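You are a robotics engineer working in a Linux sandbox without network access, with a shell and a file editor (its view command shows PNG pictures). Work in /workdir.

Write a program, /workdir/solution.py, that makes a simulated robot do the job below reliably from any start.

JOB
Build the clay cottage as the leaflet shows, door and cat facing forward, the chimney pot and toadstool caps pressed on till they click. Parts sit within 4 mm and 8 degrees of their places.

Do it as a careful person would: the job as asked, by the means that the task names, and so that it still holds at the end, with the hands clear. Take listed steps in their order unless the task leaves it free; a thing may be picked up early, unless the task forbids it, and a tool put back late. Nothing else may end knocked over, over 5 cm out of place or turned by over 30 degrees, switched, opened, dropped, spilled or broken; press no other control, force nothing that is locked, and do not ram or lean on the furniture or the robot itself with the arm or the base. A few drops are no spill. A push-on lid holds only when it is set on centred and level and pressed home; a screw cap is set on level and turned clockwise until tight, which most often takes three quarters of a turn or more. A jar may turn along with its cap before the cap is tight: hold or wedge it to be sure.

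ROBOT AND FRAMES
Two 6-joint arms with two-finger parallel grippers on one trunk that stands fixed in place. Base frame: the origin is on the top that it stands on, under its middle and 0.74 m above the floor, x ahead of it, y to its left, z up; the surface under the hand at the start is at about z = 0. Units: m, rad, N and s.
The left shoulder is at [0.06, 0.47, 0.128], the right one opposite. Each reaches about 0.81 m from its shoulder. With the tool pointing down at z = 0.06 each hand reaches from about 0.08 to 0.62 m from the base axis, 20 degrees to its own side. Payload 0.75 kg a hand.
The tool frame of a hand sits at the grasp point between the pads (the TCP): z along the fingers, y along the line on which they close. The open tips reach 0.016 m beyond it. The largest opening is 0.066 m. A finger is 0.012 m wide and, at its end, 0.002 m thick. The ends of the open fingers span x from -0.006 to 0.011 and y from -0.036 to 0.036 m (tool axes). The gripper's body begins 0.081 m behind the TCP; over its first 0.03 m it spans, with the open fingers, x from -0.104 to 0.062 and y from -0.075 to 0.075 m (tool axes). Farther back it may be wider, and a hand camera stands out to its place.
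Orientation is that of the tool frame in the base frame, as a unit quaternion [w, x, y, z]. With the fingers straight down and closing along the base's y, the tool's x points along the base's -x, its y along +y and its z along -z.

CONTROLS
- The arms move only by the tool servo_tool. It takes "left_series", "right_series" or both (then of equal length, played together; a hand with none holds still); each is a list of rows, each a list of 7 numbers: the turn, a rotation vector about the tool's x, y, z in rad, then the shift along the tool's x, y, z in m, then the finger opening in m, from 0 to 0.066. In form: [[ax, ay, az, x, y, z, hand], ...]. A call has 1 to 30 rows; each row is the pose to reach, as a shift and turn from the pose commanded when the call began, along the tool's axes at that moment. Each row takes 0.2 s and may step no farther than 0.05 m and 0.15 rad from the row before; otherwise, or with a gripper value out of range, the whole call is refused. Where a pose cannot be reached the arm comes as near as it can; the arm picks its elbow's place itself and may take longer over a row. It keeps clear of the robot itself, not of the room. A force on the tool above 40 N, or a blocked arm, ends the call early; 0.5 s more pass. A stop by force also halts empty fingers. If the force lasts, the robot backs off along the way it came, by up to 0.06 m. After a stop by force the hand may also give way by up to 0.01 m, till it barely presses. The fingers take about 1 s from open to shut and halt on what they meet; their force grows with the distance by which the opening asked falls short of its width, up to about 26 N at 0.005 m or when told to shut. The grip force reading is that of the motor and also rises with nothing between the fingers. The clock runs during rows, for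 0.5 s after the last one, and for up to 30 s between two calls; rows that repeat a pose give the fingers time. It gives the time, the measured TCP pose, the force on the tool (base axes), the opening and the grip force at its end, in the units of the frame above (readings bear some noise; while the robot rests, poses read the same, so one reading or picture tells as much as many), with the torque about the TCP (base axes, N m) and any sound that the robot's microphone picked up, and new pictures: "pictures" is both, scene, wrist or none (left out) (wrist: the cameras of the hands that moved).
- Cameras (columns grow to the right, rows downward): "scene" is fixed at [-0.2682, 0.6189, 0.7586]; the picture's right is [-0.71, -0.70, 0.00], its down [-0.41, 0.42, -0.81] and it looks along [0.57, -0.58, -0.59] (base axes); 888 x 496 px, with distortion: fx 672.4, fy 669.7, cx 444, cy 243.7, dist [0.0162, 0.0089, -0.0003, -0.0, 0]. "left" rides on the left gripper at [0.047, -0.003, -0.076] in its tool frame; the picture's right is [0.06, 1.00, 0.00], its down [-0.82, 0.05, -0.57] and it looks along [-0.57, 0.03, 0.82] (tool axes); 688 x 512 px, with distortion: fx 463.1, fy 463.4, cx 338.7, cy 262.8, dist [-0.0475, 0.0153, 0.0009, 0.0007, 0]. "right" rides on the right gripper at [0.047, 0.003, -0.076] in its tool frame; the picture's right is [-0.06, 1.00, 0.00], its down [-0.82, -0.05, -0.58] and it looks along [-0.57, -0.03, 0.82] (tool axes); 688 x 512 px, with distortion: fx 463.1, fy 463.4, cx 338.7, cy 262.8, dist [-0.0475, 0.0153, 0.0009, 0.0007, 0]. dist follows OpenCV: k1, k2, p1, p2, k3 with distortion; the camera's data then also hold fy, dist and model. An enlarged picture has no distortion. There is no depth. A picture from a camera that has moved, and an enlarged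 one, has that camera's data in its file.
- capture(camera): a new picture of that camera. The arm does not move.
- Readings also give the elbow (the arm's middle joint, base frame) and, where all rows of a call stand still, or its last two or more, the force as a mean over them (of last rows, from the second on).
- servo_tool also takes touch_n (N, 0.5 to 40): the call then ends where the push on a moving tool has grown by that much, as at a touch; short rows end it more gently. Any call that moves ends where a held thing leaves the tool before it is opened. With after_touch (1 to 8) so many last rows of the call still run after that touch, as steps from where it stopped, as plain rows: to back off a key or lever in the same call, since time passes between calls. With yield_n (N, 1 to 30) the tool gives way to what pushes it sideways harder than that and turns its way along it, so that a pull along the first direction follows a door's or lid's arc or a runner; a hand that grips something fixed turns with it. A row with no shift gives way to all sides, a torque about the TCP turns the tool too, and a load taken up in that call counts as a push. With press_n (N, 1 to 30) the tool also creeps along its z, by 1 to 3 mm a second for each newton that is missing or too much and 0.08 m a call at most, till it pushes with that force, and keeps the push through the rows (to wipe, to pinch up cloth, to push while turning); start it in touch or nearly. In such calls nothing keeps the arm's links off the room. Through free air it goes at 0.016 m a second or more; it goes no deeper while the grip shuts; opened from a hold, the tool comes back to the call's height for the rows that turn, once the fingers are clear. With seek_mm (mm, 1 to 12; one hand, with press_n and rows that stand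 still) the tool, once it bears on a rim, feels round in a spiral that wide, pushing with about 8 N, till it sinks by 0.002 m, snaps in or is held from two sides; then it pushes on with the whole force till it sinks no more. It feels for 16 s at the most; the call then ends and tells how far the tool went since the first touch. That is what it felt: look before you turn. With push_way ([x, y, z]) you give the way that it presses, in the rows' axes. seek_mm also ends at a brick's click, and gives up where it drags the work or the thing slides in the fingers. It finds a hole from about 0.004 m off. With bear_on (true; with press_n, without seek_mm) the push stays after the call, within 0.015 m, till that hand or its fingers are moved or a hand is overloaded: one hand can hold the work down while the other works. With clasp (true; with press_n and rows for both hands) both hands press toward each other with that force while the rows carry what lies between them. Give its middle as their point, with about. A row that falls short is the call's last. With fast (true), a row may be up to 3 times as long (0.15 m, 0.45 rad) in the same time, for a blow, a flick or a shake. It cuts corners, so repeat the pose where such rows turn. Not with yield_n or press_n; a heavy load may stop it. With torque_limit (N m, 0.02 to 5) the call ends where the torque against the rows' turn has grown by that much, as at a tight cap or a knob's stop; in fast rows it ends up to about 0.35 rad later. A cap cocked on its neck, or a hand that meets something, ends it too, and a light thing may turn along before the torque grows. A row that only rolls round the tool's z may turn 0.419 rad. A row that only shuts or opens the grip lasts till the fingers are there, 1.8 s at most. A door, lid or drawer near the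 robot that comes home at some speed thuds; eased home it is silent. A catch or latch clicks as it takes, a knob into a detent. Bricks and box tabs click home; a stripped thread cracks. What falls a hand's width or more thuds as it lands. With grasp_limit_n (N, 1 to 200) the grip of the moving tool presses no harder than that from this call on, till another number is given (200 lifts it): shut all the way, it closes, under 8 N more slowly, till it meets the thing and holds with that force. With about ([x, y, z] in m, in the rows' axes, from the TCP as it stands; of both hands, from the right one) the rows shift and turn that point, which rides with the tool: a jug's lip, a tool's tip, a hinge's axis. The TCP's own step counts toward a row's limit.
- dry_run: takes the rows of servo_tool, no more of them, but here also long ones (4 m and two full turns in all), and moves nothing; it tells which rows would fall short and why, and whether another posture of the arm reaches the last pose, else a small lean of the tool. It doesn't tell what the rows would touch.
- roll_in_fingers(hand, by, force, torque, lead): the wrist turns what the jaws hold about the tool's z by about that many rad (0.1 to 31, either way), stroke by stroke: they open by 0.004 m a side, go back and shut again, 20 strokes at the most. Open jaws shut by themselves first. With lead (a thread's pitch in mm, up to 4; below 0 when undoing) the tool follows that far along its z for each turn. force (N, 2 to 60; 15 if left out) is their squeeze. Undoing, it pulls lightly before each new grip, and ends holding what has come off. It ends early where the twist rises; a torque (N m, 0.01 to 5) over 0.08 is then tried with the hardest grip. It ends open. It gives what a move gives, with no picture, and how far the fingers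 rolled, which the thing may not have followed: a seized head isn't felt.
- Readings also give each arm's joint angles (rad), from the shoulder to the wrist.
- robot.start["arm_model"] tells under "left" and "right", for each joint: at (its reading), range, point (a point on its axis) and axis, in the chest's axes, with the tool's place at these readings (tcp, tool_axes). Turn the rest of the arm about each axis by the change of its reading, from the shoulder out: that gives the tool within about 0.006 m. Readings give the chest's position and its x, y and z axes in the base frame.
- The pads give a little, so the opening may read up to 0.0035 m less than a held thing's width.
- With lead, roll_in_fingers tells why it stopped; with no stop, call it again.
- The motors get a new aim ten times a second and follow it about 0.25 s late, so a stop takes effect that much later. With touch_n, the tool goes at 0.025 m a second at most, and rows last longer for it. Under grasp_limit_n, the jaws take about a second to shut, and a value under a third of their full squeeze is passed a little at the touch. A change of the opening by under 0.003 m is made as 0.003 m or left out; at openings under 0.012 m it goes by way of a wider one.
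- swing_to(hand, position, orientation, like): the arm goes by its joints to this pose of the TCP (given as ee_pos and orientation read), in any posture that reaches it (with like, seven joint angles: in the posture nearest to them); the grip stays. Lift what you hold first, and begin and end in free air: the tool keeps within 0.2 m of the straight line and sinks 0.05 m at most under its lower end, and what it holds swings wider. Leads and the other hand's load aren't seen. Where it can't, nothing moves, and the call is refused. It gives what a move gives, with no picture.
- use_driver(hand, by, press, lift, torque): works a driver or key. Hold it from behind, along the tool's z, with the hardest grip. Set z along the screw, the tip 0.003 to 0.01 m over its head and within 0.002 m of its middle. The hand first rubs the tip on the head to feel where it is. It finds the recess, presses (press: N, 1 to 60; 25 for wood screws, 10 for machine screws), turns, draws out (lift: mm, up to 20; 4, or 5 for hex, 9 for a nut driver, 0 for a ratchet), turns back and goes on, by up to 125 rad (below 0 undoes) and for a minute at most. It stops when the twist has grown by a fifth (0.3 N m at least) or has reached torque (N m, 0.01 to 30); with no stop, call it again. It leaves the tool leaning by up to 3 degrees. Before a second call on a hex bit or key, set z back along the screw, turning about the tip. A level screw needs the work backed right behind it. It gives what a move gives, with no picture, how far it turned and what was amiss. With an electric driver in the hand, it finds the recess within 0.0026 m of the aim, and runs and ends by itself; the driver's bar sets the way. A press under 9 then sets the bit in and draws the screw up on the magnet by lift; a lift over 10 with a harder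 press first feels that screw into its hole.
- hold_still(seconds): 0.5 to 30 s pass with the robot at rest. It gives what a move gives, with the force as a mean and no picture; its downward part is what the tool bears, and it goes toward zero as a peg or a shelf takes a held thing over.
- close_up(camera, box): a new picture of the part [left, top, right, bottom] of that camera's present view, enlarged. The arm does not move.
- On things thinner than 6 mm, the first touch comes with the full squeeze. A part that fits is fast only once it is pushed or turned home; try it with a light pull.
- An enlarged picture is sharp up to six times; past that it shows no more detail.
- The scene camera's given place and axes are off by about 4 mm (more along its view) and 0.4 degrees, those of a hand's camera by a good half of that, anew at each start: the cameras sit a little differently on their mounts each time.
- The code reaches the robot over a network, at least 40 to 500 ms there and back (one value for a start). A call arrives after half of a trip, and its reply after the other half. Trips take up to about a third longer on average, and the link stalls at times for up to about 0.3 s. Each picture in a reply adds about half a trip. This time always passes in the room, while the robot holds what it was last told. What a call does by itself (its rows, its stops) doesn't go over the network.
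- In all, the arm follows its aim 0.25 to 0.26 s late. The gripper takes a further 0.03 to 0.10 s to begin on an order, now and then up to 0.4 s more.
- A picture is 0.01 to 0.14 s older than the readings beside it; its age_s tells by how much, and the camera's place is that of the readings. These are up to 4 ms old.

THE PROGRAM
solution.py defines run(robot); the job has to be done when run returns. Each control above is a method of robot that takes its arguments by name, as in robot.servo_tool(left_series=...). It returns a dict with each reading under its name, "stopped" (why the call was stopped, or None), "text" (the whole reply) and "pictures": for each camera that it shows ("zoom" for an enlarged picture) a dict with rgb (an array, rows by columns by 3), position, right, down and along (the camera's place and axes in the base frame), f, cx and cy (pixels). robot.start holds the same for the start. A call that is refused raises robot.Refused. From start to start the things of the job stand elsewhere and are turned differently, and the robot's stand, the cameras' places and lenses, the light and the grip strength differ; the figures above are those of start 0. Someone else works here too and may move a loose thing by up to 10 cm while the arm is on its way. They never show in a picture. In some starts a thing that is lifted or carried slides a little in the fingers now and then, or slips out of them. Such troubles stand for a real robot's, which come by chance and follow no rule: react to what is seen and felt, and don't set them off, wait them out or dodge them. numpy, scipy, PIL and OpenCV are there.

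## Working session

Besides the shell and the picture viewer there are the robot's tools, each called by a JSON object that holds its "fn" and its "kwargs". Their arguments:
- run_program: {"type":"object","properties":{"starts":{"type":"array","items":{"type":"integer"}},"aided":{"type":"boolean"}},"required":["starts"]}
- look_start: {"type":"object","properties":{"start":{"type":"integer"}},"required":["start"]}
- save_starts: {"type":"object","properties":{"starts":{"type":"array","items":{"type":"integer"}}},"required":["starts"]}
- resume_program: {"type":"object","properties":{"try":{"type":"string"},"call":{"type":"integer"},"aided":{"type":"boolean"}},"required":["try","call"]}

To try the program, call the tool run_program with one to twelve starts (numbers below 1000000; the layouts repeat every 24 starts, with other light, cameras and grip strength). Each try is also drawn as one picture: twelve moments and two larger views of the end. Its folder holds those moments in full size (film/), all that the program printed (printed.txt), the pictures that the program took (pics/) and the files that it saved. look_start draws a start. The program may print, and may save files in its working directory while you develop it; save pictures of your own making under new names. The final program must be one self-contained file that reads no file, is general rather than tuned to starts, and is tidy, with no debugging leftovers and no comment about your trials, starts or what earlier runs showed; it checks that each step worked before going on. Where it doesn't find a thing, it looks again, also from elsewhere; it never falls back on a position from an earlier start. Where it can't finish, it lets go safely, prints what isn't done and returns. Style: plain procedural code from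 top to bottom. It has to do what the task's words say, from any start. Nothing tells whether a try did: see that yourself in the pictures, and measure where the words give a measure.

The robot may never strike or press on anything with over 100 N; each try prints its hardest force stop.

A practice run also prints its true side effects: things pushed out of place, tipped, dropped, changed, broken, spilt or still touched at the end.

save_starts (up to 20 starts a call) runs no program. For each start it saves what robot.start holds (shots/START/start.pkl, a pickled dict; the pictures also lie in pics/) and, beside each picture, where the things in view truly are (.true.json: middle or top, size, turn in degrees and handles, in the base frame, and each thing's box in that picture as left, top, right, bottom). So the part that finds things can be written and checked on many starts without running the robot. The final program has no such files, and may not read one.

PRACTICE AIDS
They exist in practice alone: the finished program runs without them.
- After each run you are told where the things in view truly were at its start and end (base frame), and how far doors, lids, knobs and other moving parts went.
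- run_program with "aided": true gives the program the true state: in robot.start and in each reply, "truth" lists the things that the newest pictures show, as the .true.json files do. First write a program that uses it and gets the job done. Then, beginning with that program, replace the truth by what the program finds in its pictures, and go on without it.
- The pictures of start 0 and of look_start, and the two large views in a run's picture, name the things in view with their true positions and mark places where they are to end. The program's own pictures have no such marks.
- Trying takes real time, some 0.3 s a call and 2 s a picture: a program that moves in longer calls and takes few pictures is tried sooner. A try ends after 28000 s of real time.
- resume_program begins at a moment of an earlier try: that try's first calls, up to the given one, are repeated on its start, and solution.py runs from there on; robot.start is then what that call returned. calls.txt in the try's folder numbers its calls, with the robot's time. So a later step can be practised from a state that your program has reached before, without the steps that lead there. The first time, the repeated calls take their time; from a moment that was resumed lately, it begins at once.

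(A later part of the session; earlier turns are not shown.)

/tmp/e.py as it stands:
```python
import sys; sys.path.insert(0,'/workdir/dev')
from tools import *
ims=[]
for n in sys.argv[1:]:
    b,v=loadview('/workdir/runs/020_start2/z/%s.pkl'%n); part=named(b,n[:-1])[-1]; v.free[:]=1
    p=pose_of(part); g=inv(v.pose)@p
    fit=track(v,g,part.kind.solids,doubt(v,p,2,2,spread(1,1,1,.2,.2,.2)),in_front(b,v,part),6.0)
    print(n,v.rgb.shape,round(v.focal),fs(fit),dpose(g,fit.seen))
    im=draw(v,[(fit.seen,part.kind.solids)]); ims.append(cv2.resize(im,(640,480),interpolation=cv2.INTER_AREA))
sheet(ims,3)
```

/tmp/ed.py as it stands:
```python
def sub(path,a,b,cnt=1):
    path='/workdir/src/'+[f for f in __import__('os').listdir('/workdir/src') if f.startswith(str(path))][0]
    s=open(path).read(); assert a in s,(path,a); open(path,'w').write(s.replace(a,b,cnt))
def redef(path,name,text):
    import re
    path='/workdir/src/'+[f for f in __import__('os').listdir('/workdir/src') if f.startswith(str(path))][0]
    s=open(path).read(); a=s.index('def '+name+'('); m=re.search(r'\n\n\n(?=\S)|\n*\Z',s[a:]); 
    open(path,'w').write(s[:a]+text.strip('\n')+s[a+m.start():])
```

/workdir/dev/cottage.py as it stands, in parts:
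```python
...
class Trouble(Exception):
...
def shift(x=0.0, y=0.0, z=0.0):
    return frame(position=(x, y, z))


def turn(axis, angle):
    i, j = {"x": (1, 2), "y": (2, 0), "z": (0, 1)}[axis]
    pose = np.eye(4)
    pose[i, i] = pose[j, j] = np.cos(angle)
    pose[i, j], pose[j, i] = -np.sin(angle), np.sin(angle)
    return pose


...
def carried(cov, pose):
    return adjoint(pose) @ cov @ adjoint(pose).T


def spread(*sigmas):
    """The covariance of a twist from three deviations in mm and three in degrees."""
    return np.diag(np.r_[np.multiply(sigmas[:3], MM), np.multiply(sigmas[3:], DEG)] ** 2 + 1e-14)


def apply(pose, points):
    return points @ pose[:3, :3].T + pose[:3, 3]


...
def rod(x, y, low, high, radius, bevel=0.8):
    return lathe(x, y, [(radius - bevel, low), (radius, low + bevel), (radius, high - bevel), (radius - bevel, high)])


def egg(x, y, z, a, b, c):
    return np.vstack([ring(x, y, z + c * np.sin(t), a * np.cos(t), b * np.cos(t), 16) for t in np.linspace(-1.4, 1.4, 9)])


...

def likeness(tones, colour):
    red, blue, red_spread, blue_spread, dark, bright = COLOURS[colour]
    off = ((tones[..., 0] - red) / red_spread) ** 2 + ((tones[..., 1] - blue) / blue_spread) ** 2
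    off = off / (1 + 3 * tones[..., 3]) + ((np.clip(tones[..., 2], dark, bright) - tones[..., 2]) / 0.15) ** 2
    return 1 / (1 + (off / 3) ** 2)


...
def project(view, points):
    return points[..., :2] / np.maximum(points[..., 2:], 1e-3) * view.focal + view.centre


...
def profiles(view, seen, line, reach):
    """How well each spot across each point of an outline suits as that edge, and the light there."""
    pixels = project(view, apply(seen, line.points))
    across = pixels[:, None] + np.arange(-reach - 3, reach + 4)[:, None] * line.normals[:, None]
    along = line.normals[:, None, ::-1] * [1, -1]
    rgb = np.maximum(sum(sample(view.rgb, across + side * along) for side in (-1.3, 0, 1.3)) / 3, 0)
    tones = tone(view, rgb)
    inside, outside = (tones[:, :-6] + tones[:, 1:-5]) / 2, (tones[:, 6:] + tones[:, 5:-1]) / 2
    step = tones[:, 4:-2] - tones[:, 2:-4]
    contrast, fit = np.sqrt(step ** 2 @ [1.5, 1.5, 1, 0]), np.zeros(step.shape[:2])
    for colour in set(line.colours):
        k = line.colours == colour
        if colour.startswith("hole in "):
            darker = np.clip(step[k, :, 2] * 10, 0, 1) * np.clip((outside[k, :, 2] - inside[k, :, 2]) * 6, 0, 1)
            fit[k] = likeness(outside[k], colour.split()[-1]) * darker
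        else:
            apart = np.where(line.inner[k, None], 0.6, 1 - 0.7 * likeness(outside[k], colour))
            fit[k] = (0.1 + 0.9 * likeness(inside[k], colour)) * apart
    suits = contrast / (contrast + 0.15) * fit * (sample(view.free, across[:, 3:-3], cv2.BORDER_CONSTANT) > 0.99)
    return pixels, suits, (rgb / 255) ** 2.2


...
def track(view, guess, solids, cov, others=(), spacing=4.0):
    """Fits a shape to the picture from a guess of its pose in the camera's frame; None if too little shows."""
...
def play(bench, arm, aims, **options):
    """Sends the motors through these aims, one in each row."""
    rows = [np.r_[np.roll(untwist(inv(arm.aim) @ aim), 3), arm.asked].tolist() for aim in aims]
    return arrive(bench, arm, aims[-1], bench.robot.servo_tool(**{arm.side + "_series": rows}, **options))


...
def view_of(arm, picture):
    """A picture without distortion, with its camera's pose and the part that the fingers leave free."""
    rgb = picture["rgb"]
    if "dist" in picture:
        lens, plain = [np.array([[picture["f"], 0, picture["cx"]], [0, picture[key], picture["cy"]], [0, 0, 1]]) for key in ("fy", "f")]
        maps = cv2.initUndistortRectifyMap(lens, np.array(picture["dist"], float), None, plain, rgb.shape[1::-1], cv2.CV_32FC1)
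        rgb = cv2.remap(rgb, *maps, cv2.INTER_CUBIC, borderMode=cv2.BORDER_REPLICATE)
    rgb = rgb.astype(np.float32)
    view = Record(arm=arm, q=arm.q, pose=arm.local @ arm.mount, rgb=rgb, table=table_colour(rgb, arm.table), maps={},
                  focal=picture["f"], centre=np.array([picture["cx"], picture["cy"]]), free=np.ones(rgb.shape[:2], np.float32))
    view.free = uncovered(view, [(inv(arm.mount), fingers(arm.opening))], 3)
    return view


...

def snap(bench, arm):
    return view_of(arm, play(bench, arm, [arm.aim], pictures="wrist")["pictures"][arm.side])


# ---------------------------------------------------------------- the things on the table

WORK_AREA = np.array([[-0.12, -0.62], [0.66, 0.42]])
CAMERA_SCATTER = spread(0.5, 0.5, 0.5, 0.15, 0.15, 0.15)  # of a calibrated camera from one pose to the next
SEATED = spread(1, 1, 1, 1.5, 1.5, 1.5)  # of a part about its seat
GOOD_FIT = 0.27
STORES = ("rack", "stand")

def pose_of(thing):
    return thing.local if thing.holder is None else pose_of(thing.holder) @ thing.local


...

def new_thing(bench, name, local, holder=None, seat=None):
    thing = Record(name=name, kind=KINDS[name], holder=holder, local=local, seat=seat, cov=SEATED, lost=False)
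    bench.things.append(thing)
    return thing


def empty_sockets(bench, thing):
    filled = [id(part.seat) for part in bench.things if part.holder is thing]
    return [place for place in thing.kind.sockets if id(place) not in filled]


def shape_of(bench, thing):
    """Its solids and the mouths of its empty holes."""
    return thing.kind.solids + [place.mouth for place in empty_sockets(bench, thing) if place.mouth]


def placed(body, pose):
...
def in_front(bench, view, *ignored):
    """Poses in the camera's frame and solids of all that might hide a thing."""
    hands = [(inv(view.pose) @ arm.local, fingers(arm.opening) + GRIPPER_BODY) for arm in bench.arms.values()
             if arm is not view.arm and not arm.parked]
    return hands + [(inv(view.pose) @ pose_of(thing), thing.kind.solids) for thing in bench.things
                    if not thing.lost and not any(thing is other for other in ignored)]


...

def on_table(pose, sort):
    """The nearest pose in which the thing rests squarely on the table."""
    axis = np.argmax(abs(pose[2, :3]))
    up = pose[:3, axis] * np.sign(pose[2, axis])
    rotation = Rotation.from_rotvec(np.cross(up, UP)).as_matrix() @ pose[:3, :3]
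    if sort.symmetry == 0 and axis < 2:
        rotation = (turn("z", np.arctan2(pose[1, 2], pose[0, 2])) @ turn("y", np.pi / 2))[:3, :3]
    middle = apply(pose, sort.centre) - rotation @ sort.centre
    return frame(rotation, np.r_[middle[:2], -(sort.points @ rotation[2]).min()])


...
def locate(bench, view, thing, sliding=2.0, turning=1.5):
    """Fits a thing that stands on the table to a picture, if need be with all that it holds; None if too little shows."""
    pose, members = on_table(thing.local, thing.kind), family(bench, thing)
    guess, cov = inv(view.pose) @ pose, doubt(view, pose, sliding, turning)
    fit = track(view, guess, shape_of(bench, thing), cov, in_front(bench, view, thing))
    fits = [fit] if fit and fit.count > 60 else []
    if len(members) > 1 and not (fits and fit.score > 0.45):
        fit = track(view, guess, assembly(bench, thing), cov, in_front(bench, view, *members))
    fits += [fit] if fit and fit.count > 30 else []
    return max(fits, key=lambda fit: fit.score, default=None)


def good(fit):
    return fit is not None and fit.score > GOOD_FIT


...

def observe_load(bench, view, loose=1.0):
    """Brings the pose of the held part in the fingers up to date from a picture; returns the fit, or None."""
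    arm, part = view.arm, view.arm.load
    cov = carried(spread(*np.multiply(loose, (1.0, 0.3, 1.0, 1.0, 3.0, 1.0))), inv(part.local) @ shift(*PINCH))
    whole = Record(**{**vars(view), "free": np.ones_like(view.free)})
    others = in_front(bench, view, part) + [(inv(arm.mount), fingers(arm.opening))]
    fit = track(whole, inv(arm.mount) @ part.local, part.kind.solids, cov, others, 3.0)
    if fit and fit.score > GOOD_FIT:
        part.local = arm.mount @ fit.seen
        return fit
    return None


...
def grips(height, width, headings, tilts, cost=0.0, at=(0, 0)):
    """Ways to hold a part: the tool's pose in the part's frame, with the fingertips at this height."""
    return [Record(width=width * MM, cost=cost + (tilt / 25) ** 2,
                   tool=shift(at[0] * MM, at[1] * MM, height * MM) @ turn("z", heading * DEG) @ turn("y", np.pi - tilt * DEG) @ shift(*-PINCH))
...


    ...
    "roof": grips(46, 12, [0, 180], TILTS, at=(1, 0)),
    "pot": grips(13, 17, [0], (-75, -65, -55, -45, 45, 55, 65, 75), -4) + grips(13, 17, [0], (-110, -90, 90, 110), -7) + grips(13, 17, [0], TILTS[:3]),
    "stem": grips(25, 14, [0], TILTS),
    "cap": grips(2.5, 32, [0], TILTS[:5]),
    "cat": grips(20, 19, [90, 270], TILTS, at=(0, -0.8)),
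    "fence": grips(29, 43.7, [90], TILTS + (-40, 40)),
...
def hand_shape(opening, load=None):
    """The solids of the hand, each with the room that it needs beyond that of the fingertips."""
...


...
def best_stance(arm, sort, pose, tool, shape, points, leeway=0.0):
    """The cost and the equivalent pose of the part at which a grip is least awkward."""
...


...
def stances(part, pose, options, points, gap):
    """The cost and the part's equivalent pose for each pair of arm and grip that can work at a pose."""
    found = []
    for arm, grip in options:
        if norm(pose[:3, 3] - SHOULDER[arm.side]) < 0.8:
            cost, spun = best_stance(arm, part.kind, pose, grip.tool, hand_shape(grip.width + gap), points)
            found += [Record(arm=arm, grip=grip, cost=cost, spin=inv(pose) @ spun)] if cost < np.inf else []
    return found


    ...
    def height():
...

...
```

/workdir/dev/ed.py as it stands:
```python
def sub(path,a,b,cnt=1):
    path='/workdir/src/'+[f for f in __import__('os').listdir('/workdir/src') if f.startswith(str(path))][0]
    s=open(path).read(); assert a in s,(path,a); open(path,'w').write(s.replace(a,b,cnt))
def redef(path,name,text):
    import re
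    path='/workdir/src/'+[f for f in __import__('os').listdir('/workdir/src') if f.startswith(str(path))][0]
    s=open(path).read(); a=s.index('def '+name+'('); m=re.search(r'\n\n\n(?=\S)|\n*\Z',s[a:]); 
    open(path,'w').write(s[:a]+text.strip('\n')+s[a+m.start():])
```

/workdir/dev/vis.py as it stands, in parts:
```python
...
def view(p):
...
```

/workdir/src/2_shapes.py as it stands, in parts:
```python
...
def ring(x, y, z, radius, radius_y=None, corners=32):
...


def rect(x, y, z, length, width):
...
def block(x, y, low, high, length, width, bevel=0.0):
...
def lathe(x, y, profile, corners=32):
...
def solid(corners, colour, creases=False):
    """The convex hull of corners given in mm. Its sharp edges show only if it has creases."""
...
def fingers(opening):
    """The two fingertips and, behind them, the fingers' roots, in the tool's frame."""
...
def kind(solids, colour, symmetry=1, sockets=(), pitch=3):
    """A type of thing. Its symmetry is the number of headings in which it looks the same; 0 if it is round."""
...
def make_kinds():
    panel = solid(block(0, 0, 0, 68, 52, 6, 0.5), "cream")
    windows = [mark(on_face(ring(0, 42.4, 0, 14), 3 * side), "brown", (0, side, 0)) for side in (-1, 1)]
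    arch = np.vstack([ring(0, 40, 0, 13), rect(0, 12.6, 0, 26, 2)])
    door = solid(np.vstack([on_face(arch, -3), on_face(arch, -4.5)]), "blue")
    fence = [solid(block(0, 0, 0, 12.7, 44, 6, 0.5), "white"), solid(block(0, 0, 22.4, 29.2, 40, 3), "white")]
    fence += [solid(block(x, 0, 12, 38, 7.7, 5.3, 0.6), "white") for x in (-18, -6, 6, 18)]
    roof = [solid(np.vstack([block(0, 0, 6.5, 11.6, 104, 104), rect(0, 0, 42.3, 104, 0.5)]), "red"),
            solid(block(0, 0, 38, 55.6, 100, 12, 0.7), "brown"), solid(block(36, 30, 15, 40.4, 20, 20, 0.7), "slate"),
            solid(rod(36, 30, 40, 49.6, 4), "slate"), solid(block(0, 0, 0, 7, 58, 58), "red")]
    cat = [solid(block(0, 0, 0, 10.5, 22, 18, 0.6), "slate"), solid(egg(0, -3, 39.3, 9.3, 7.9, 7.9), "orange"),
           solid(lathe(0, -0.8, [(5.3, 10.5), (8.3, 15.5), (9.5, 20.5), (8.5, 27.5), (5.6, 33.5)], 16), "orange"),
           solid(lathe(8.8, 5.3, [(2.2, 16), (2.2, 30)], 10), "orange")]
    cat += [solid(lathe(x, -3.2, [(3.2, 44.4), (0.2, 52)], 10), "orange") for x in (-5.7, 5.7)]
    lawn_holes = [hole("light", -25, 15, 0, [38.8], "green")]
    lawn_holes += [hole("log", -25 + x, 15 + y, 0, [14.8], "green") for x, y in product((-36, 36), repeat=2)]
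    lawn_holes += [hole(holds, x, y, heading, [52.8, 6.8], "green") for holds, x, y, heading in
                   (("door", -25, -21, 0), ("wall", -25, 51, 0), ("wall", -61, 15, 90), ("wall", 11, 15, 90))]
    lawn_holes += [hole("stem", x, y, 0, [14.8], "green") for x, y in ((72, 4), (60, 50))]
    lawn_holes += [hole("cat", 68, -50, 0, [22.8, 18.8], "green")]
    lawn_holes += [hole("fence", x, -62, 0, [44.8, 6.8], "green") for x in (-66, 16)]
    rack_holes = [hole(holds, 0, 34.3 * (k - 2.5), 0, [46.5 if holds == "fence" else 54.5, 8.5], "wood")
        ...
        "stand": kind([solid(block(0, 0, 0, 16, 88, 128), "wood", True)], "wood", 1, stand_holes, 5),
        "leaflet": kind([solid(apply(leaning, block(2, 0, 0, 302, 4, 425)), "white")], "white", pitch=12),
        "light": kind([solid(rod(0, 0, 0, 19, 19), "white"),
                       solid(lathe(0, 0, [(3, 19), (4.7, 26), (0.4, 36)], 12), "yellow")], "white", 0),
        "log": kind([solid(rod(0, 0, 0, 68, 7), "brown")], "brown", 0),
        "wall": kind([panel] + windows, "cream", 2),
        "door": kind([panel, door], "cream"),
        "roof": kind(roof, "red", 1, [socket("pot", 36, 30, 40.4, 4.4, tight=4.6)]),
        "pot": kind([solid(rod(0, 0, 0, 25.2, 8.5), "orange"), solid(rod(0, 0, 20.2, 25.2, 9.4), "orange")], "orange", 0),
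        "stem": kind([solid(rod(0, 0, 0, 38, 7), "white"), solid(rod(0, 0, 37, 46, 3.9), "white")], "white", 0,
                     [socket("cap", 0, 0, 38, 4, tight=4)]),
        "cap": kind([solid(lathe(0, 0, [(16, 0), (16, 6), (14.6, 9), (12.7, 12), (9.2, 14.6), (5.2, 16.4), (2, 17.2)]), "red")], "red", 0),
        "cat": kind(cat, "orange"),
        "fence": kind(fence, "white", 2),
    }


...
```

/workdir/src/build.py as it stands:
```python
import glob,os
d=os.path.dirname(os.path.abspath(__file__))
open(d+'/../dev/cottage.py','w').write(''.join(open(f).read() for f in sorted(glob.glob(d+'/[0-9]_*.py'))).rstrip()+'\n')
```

View /workdir/v/a.png

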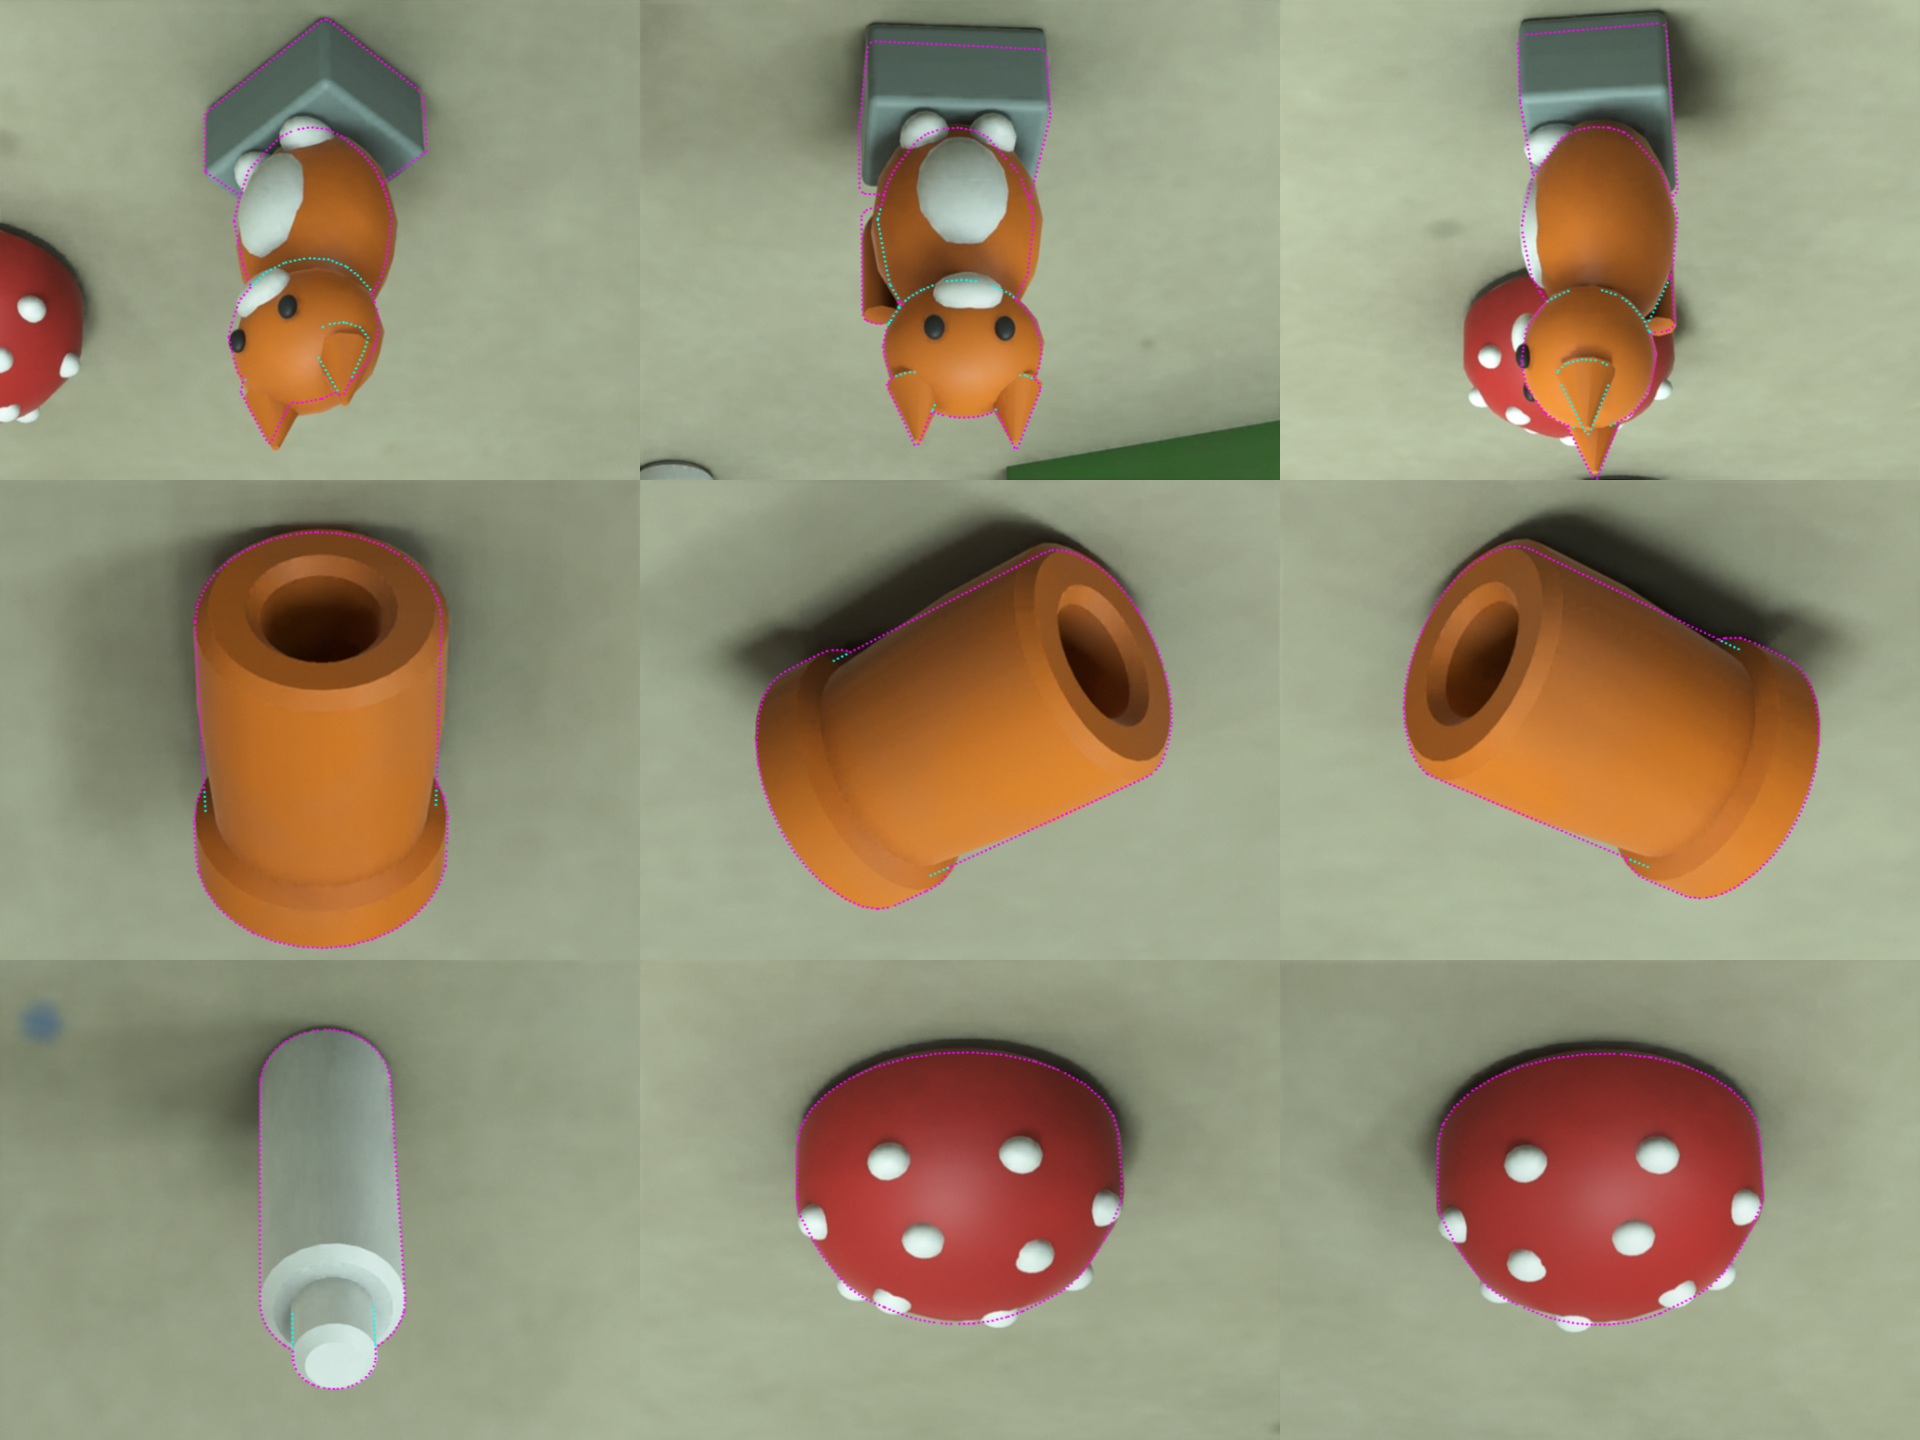

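```bash
cd /workdir && cat > /tmp/ed1.py <<'E'
import sys; sys.path.insert(0,'/workdir/dev')
from ed import *
sub(2,'''    cat = [solid(block(0, 0, 0, 10.5, 22, 18, 0.6), "slate"), solid(egg(0, -3, 39.3, 9.3, 7.9, 7.9), "orange"),
           solid(lathe(0, -0.8, [(5.3, 10.5), (8.3, 15.5), (9.5, 20.5), (8.5, 27.5), (5.6, 33.5)], 16), "orange"),
           solid(lathe(8.8, 5.3, [(2.2, 16), (2.2, 30)], 10), "orange")]
    cat += [solid(lathe(x, -3.2, [(3.2, 44.4), (0.2, 52)], 10), "orange") for x in (-5.7, 5.7)]''',
'''    cat = [solid(block(0, 0, 0, 13, 22, 18, 0.6), "slate"), solid(egg(0, -1, 41, 9.2, 7.9, 7.9), "orange"),
           solid(egg(0, 1, 24, 10, 8.6, 13), "orange"), solid(lathe(9, 7, [(2, 16), (2, 32)], 10), "orange"),
           solid(egg(0, -5.5, 24, 5.5, 3.2, 7), "white")]
    cat += [solid(lathe(x, -1, [(3.2, 46), (0.2, 54)], 10), "orange") for x in (-5.6, 5.6)]''')
sub(2,'solid(rod(0, 0, 0, 25.2, 8.5), "orange"), solid(rod(0, 0, 20.2, 25.2, 9.4), "orange")','solid(rod(0, 0, 0, 26, 9), "orange"), solid(rod(0, 0, 20, 26, 10, 1), "orange")')
sub(2,'ring(0, 40, 0, 13), rect(0, 12.6, 0, 26, 2)','ring(0, 43, 0, 13), rect(0, 16, 0, 26, 2)')
E
python3 /tmp/ed1.py && python3 src/build.py && sed -i 's/(640,480)/(480,360)/; s/sheet(ims,3)/sheet(ims,4)/' /tmp/e.py && python3 /tmp/e.py cat0 cat1 cat2 pot0 pot1 door0 door1 fence0 fence1 light0 roof0 roof2
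```

```text
cat0 (510, 688, 3) 2155 s0.21 n287 sh0.61 st3.1 [ 0.9 -1.2  0.9] [ 1.  -0.   2.3]
cat1 (510, 688, 3) 2135 s0.20 n320 sh0.66 st2.9 [ 0.8 -0.1  0.2] [ 0.9 -0.1  1.4]
cat2 (510, 688, 3) 2135 s0.22 n295 sh0.63 st2.7 [-0.5 -1.9  1.4] [ 0.3 -0.7  2.2]
pot0 (510, 688, 3) 3507 s0.27 n218 sh0.64 st1.2 [ 0.8 -0.1  1.6] [ 1.2 -0.1  0. ]
pot1 (510, 688, 3) 3507 s0.33 n222 sh0.65 st2.2 [1.7 2.6 1.6] [ 0.9 -0.2 -0.1]
door0 (510, 688, 3) 1493 s0.31 n278 sh0.80 st2.0 [-0.4 -1.2 -1.2] [-0.7 -0.2  0.5]
door1 (510, 688, 3) 1493 s0.25 n270 sh0.80 st1.9 [-0.4 -1.4 -1. ] [-0.5 -0.4 -0.6]
fence0 (510, 688, 3) 2194 s0.28 n346 sh0.53 st2.1 [ 1.9 -1.8  1.9] [-0.4 -0.4  0.7]
fence1 (510, 688, 3) 2194 s0.25 n264 sh0.44 st0.9 [ 0.4 -0.7  0.6] [-0.1 -0.3  0.5]
light0 (510, 688, 3) 1989 s0.50 n75 sh0.33 st1.8 [ 0.1 -0.5  1.6] [-0.2 -0.5 -0.8]
roof0 (510, 688, 3) 810 s0.56 n247 sh0.48 st1.7 [-0.2  0.8 -0.6] [ 0.6 -0.1 -0.3]
roof2 (510, 688, 3) 805 s0.56 n232 sh0.45 st1.2 [ 1.6  0.6 -0.9] [-0.1 -0.3 -0.4]
```

View /workdir/v/a.png

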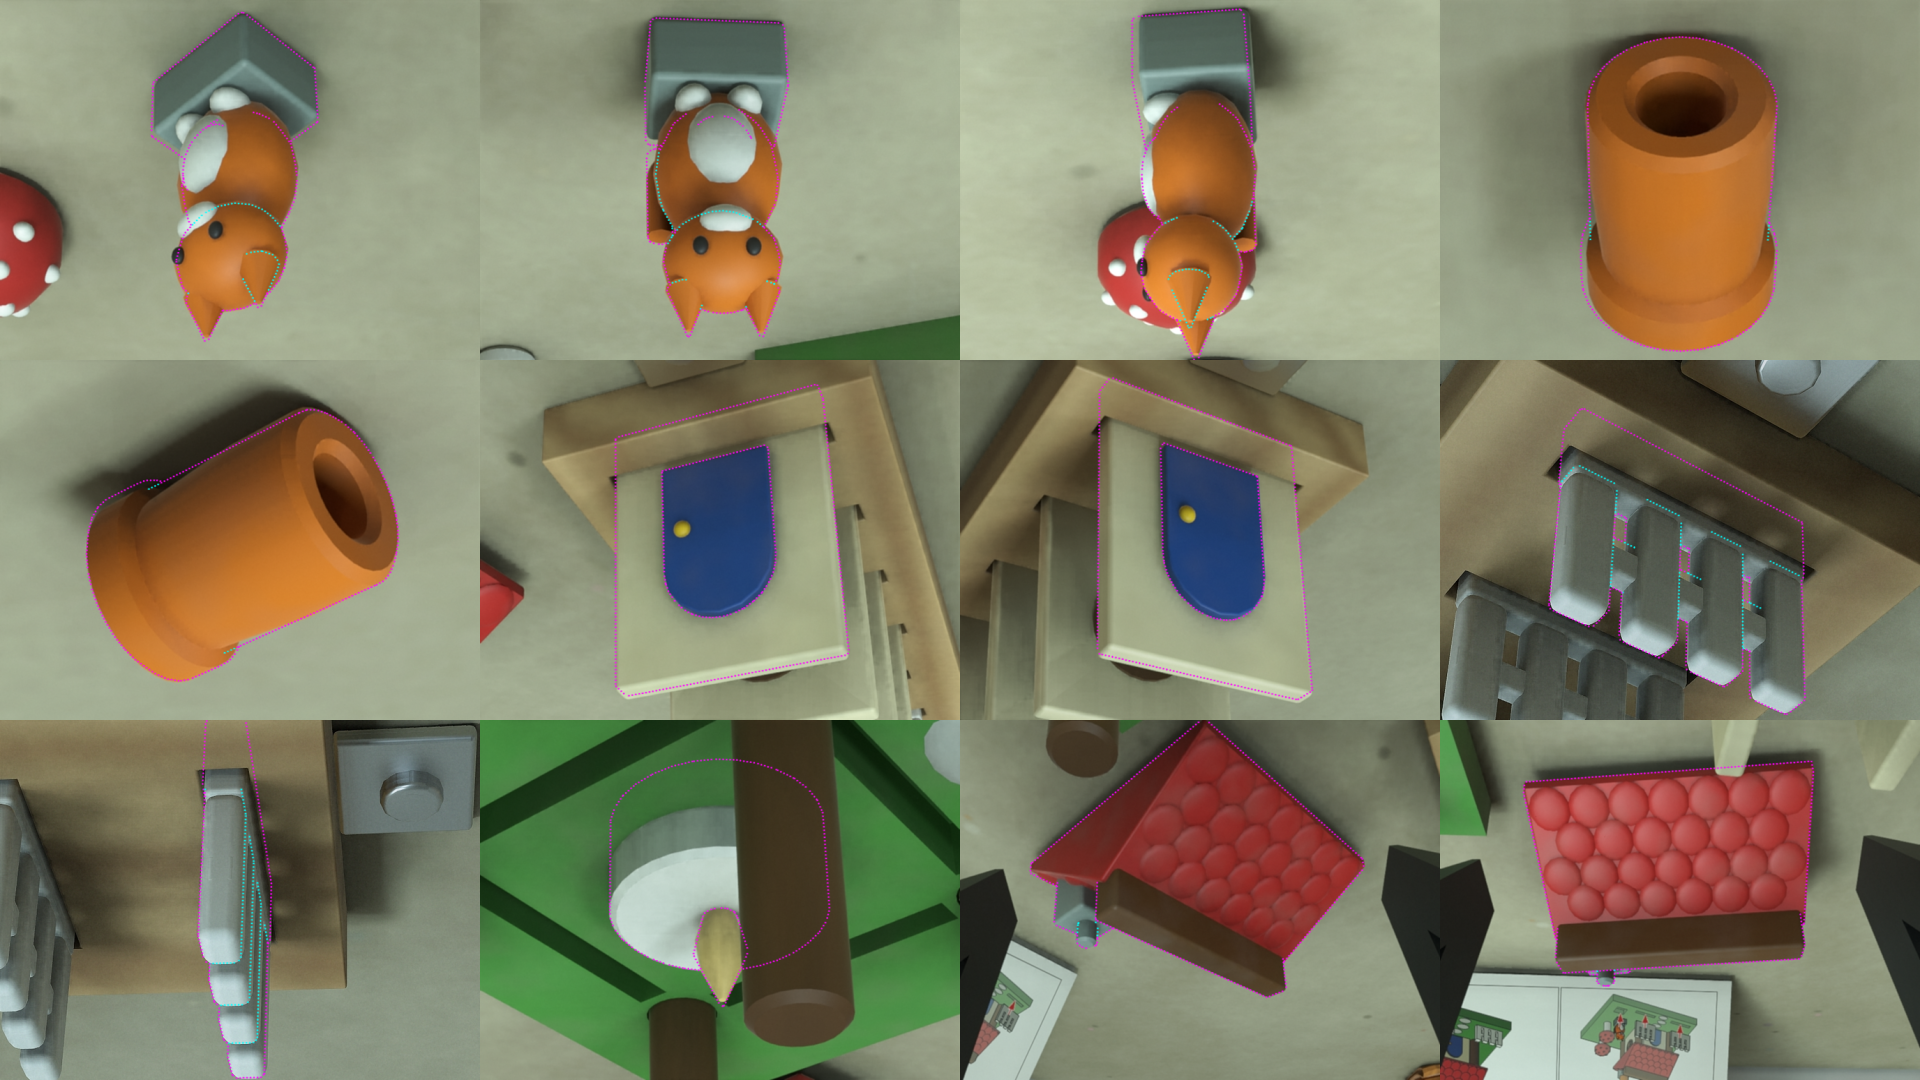

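```bash
cd /workdir && cat > /tmp/ed2.py <<'E'
import sys; sys.path.insert(0,'/workdir/dev')
from ed import *
sub(2,'egg(0, -1, 41,','egg(0, -2, 41,'); sub(2,'egg(0, 1, 24,','egg(0, 0, 24,'); sub(2,'lathe(9, 7, [(2, 16)','lathe(9, 6, [(2, 18)'); sub(2,'egg(0, -5.5, 24','egg(0, -6.5, 24'); sub(2,'lathe(x, -1, [(3.2','lathe(x, -2, [(3.2')
# vision: shade
redef(3,'likeness','''
def likeness(tones, colour, shade=0.0):
    red, blue, red_spread, blue_spread, dark, bright = COLOURS[colour]
    off = ((tones[..., 0] - red) / red_spread) ** 2 + ((tones[..., 1] - blue) / blue_spread) ** 2
    off = off / (1 + 3 * tones[..., 3] + 2 * shade) + ((np.clip(tones[..., 2], dark - shade, bright) - tones[..., 2]) / 0.15) ** 2
    return 1 / (1 + (off / 3) ** 2)
''')
sub(3,'0.9 * likeness(inside[k], colour))','0.9 * likeness(inside[k], colour, view.shade))')
sub(4,'maps={},','maps={}, shade=0.0,')
sub(4,'''def snap(bench, arm):
    return view_of(arm, play(bench, arm, [arm.aim], pictures="wrist")["pictures"][arm.side])
''','''def snap(bench, arm):
    return view_of(arm, play(bench, arm, [arm.aim], pictures="wrist")["pictures"][arm.side])


def enlarge(bench, view, point, times):
    """A closer picture of a point of the present view."""
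    size = np.array(view.rgb.shape[1::-1])
    corner = np.clip(project(view, apply(inv(view.pose), point)) - size / times / 2, 0, size - size / times)
    reply = bench.robot.close_up(camera=view.arm.side, box=np.r_[corner, corner + size / times].astype(int).tolist())
    return Record(**{**vars(view_of(view.arm, reply["pictures"]["zoom"])), "table": view.table})
''')
# world
redef(5,'new_thing','''
def new_thing(bench, name, local, holder=None, seat=None):
    thing = Record(name=name, kind=KINDS[name], holder=holder, local=local, seat=seat, cov=SEATED, floor=0.0,
                   lost=False, known_way_round=False, clicked=False)
    bench.things.append(thing)
    return thing


def is_held(bench, part):
    return any(arm.load is part for arm in bench.arms.values())


def lose(thing):
    """Notes that a thing is not where it was, and has to be looked for."""
    thing.holder, thing.local, thing.seat, thing.lost = None, pose_of(thing), None, True
''')
sub(5,'''def on_table(pose, sort):
    """The nearest pose in which the thing rests squarely on the table."""''','''def on_table(pose, sort, floor=0.0):
    """The nearest pose in which the thing rests squarely on the table, or on a top at this height."""''')
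sub(5,'np.r_[middle[:2], -(sort.points @ rotation[2]).min()]','np.r_[middle[:2], floor - (sort.points @ rotation[2]).min()]')
sub(5,'on_table(thing.local, thing.kind), family','on_table(thing.local, thing.kind, thing.floor), family')
redef(5,'observe_load','''
def about_pinch(local, *sigmas):
    """The covariance of a held part's pose from its deviations in the tool's axes, turning about the fingertips."""
    return carried(spread(*sigmas), inv(local) @ shift(*PINCH))


def observe_load(bench, view):
    """Refines from the hand's own picture how a part lies in the fingers; tells whether it lies about as it did."""
    arm, part = view.arm, view.arm.load
    shaded = Record(**{**vars(view), "free": np.ones_like(view.free), "shade": 0.7})
    others = in_front(bench, view, part) + [(inv(arm.mount), fingers(arm.opening))]
    near, far = [track(shaded, inv(arm.mount) @ part.taken, part.kind.solids, about_pinch(part.taken, *sigmas), others, 3.0)
                 for sigmas in ((0.35, 0.15, 0.35, 0.3, 0.4, 0.3), (3, 0.3, 3, 1, 8, 1))]
    if near is None or near.score < 0.15 or (far and far.score > near.score + 0.08):
        return False
    part.local = arm.mount @ near.seen
    return True


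def measure_load(bench, view, arm):
    """Measures in the other hand's picture how a part lies in the fingers; tells whether it could."""
    part, seen, hand = arm.load, inv(view.pose) @ arm.local, fingers(arm.opening)
    tips = track(view, seen, hand[:2], spread(3, 3, 3, 0.3, 0.3, 0.3), [(seen, hand[2:])], 3.0)
    if not good(tips):
        return False
    shaded, others = Record(**{**vars(view), "shade": 0.4}), [(tips.seen, hand + GRIPPER_BODY)]
    guesses = [shift(*PINCH) @ turn("y", angle * DEG) @ shift(*-PINCH) @ part.taken for angle in (0, -12, 12, -25, 25, -40, 40, -60, 60)]
    fits = [track(shaded, tips.seen @ guess, part.kind.solids, about_pinch(guess, 3, 0.2, 3, 0.5, 5, 0.5), others, 3.0) for guess in guesses]
    fit = max(filter(None, fits), key=lambda fit: fit.score * fit.count ** 0.5, default=None)
    if fit is None or fit.score < 0.15:
        return False
    part.local = part.taken = inv(tips.seen) @ fit.seen
    return True
''')
# plans
sub(6,'grips(13, 17, [0], (-75','grips(13, 18, [0], (-75'); sub(6,'grips(13, 17, [0], (-110','grips(13, 18, [0], (-110'); sub(6,'grips(13, 17, [0], TILTS','grips(13, 18, [0], TILTS')
sub(6,'grips(20, 19, [90, 270], TILTS, at=(0, -0.8))','grips(20, 19.7, [90, 270], TILTS)')
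sub(6,'best_stance(arm, part.kind, pose, grip.tool, hand_shape(grip.width + gap), points)',
      'best_stance(arm, part.kind, pose, grip.tool, hand_shape(grip.width + gap), points, -0.002 * (arm.load is part and grip.cost is HELD))')
E
echo
```

```text
(no output)
```

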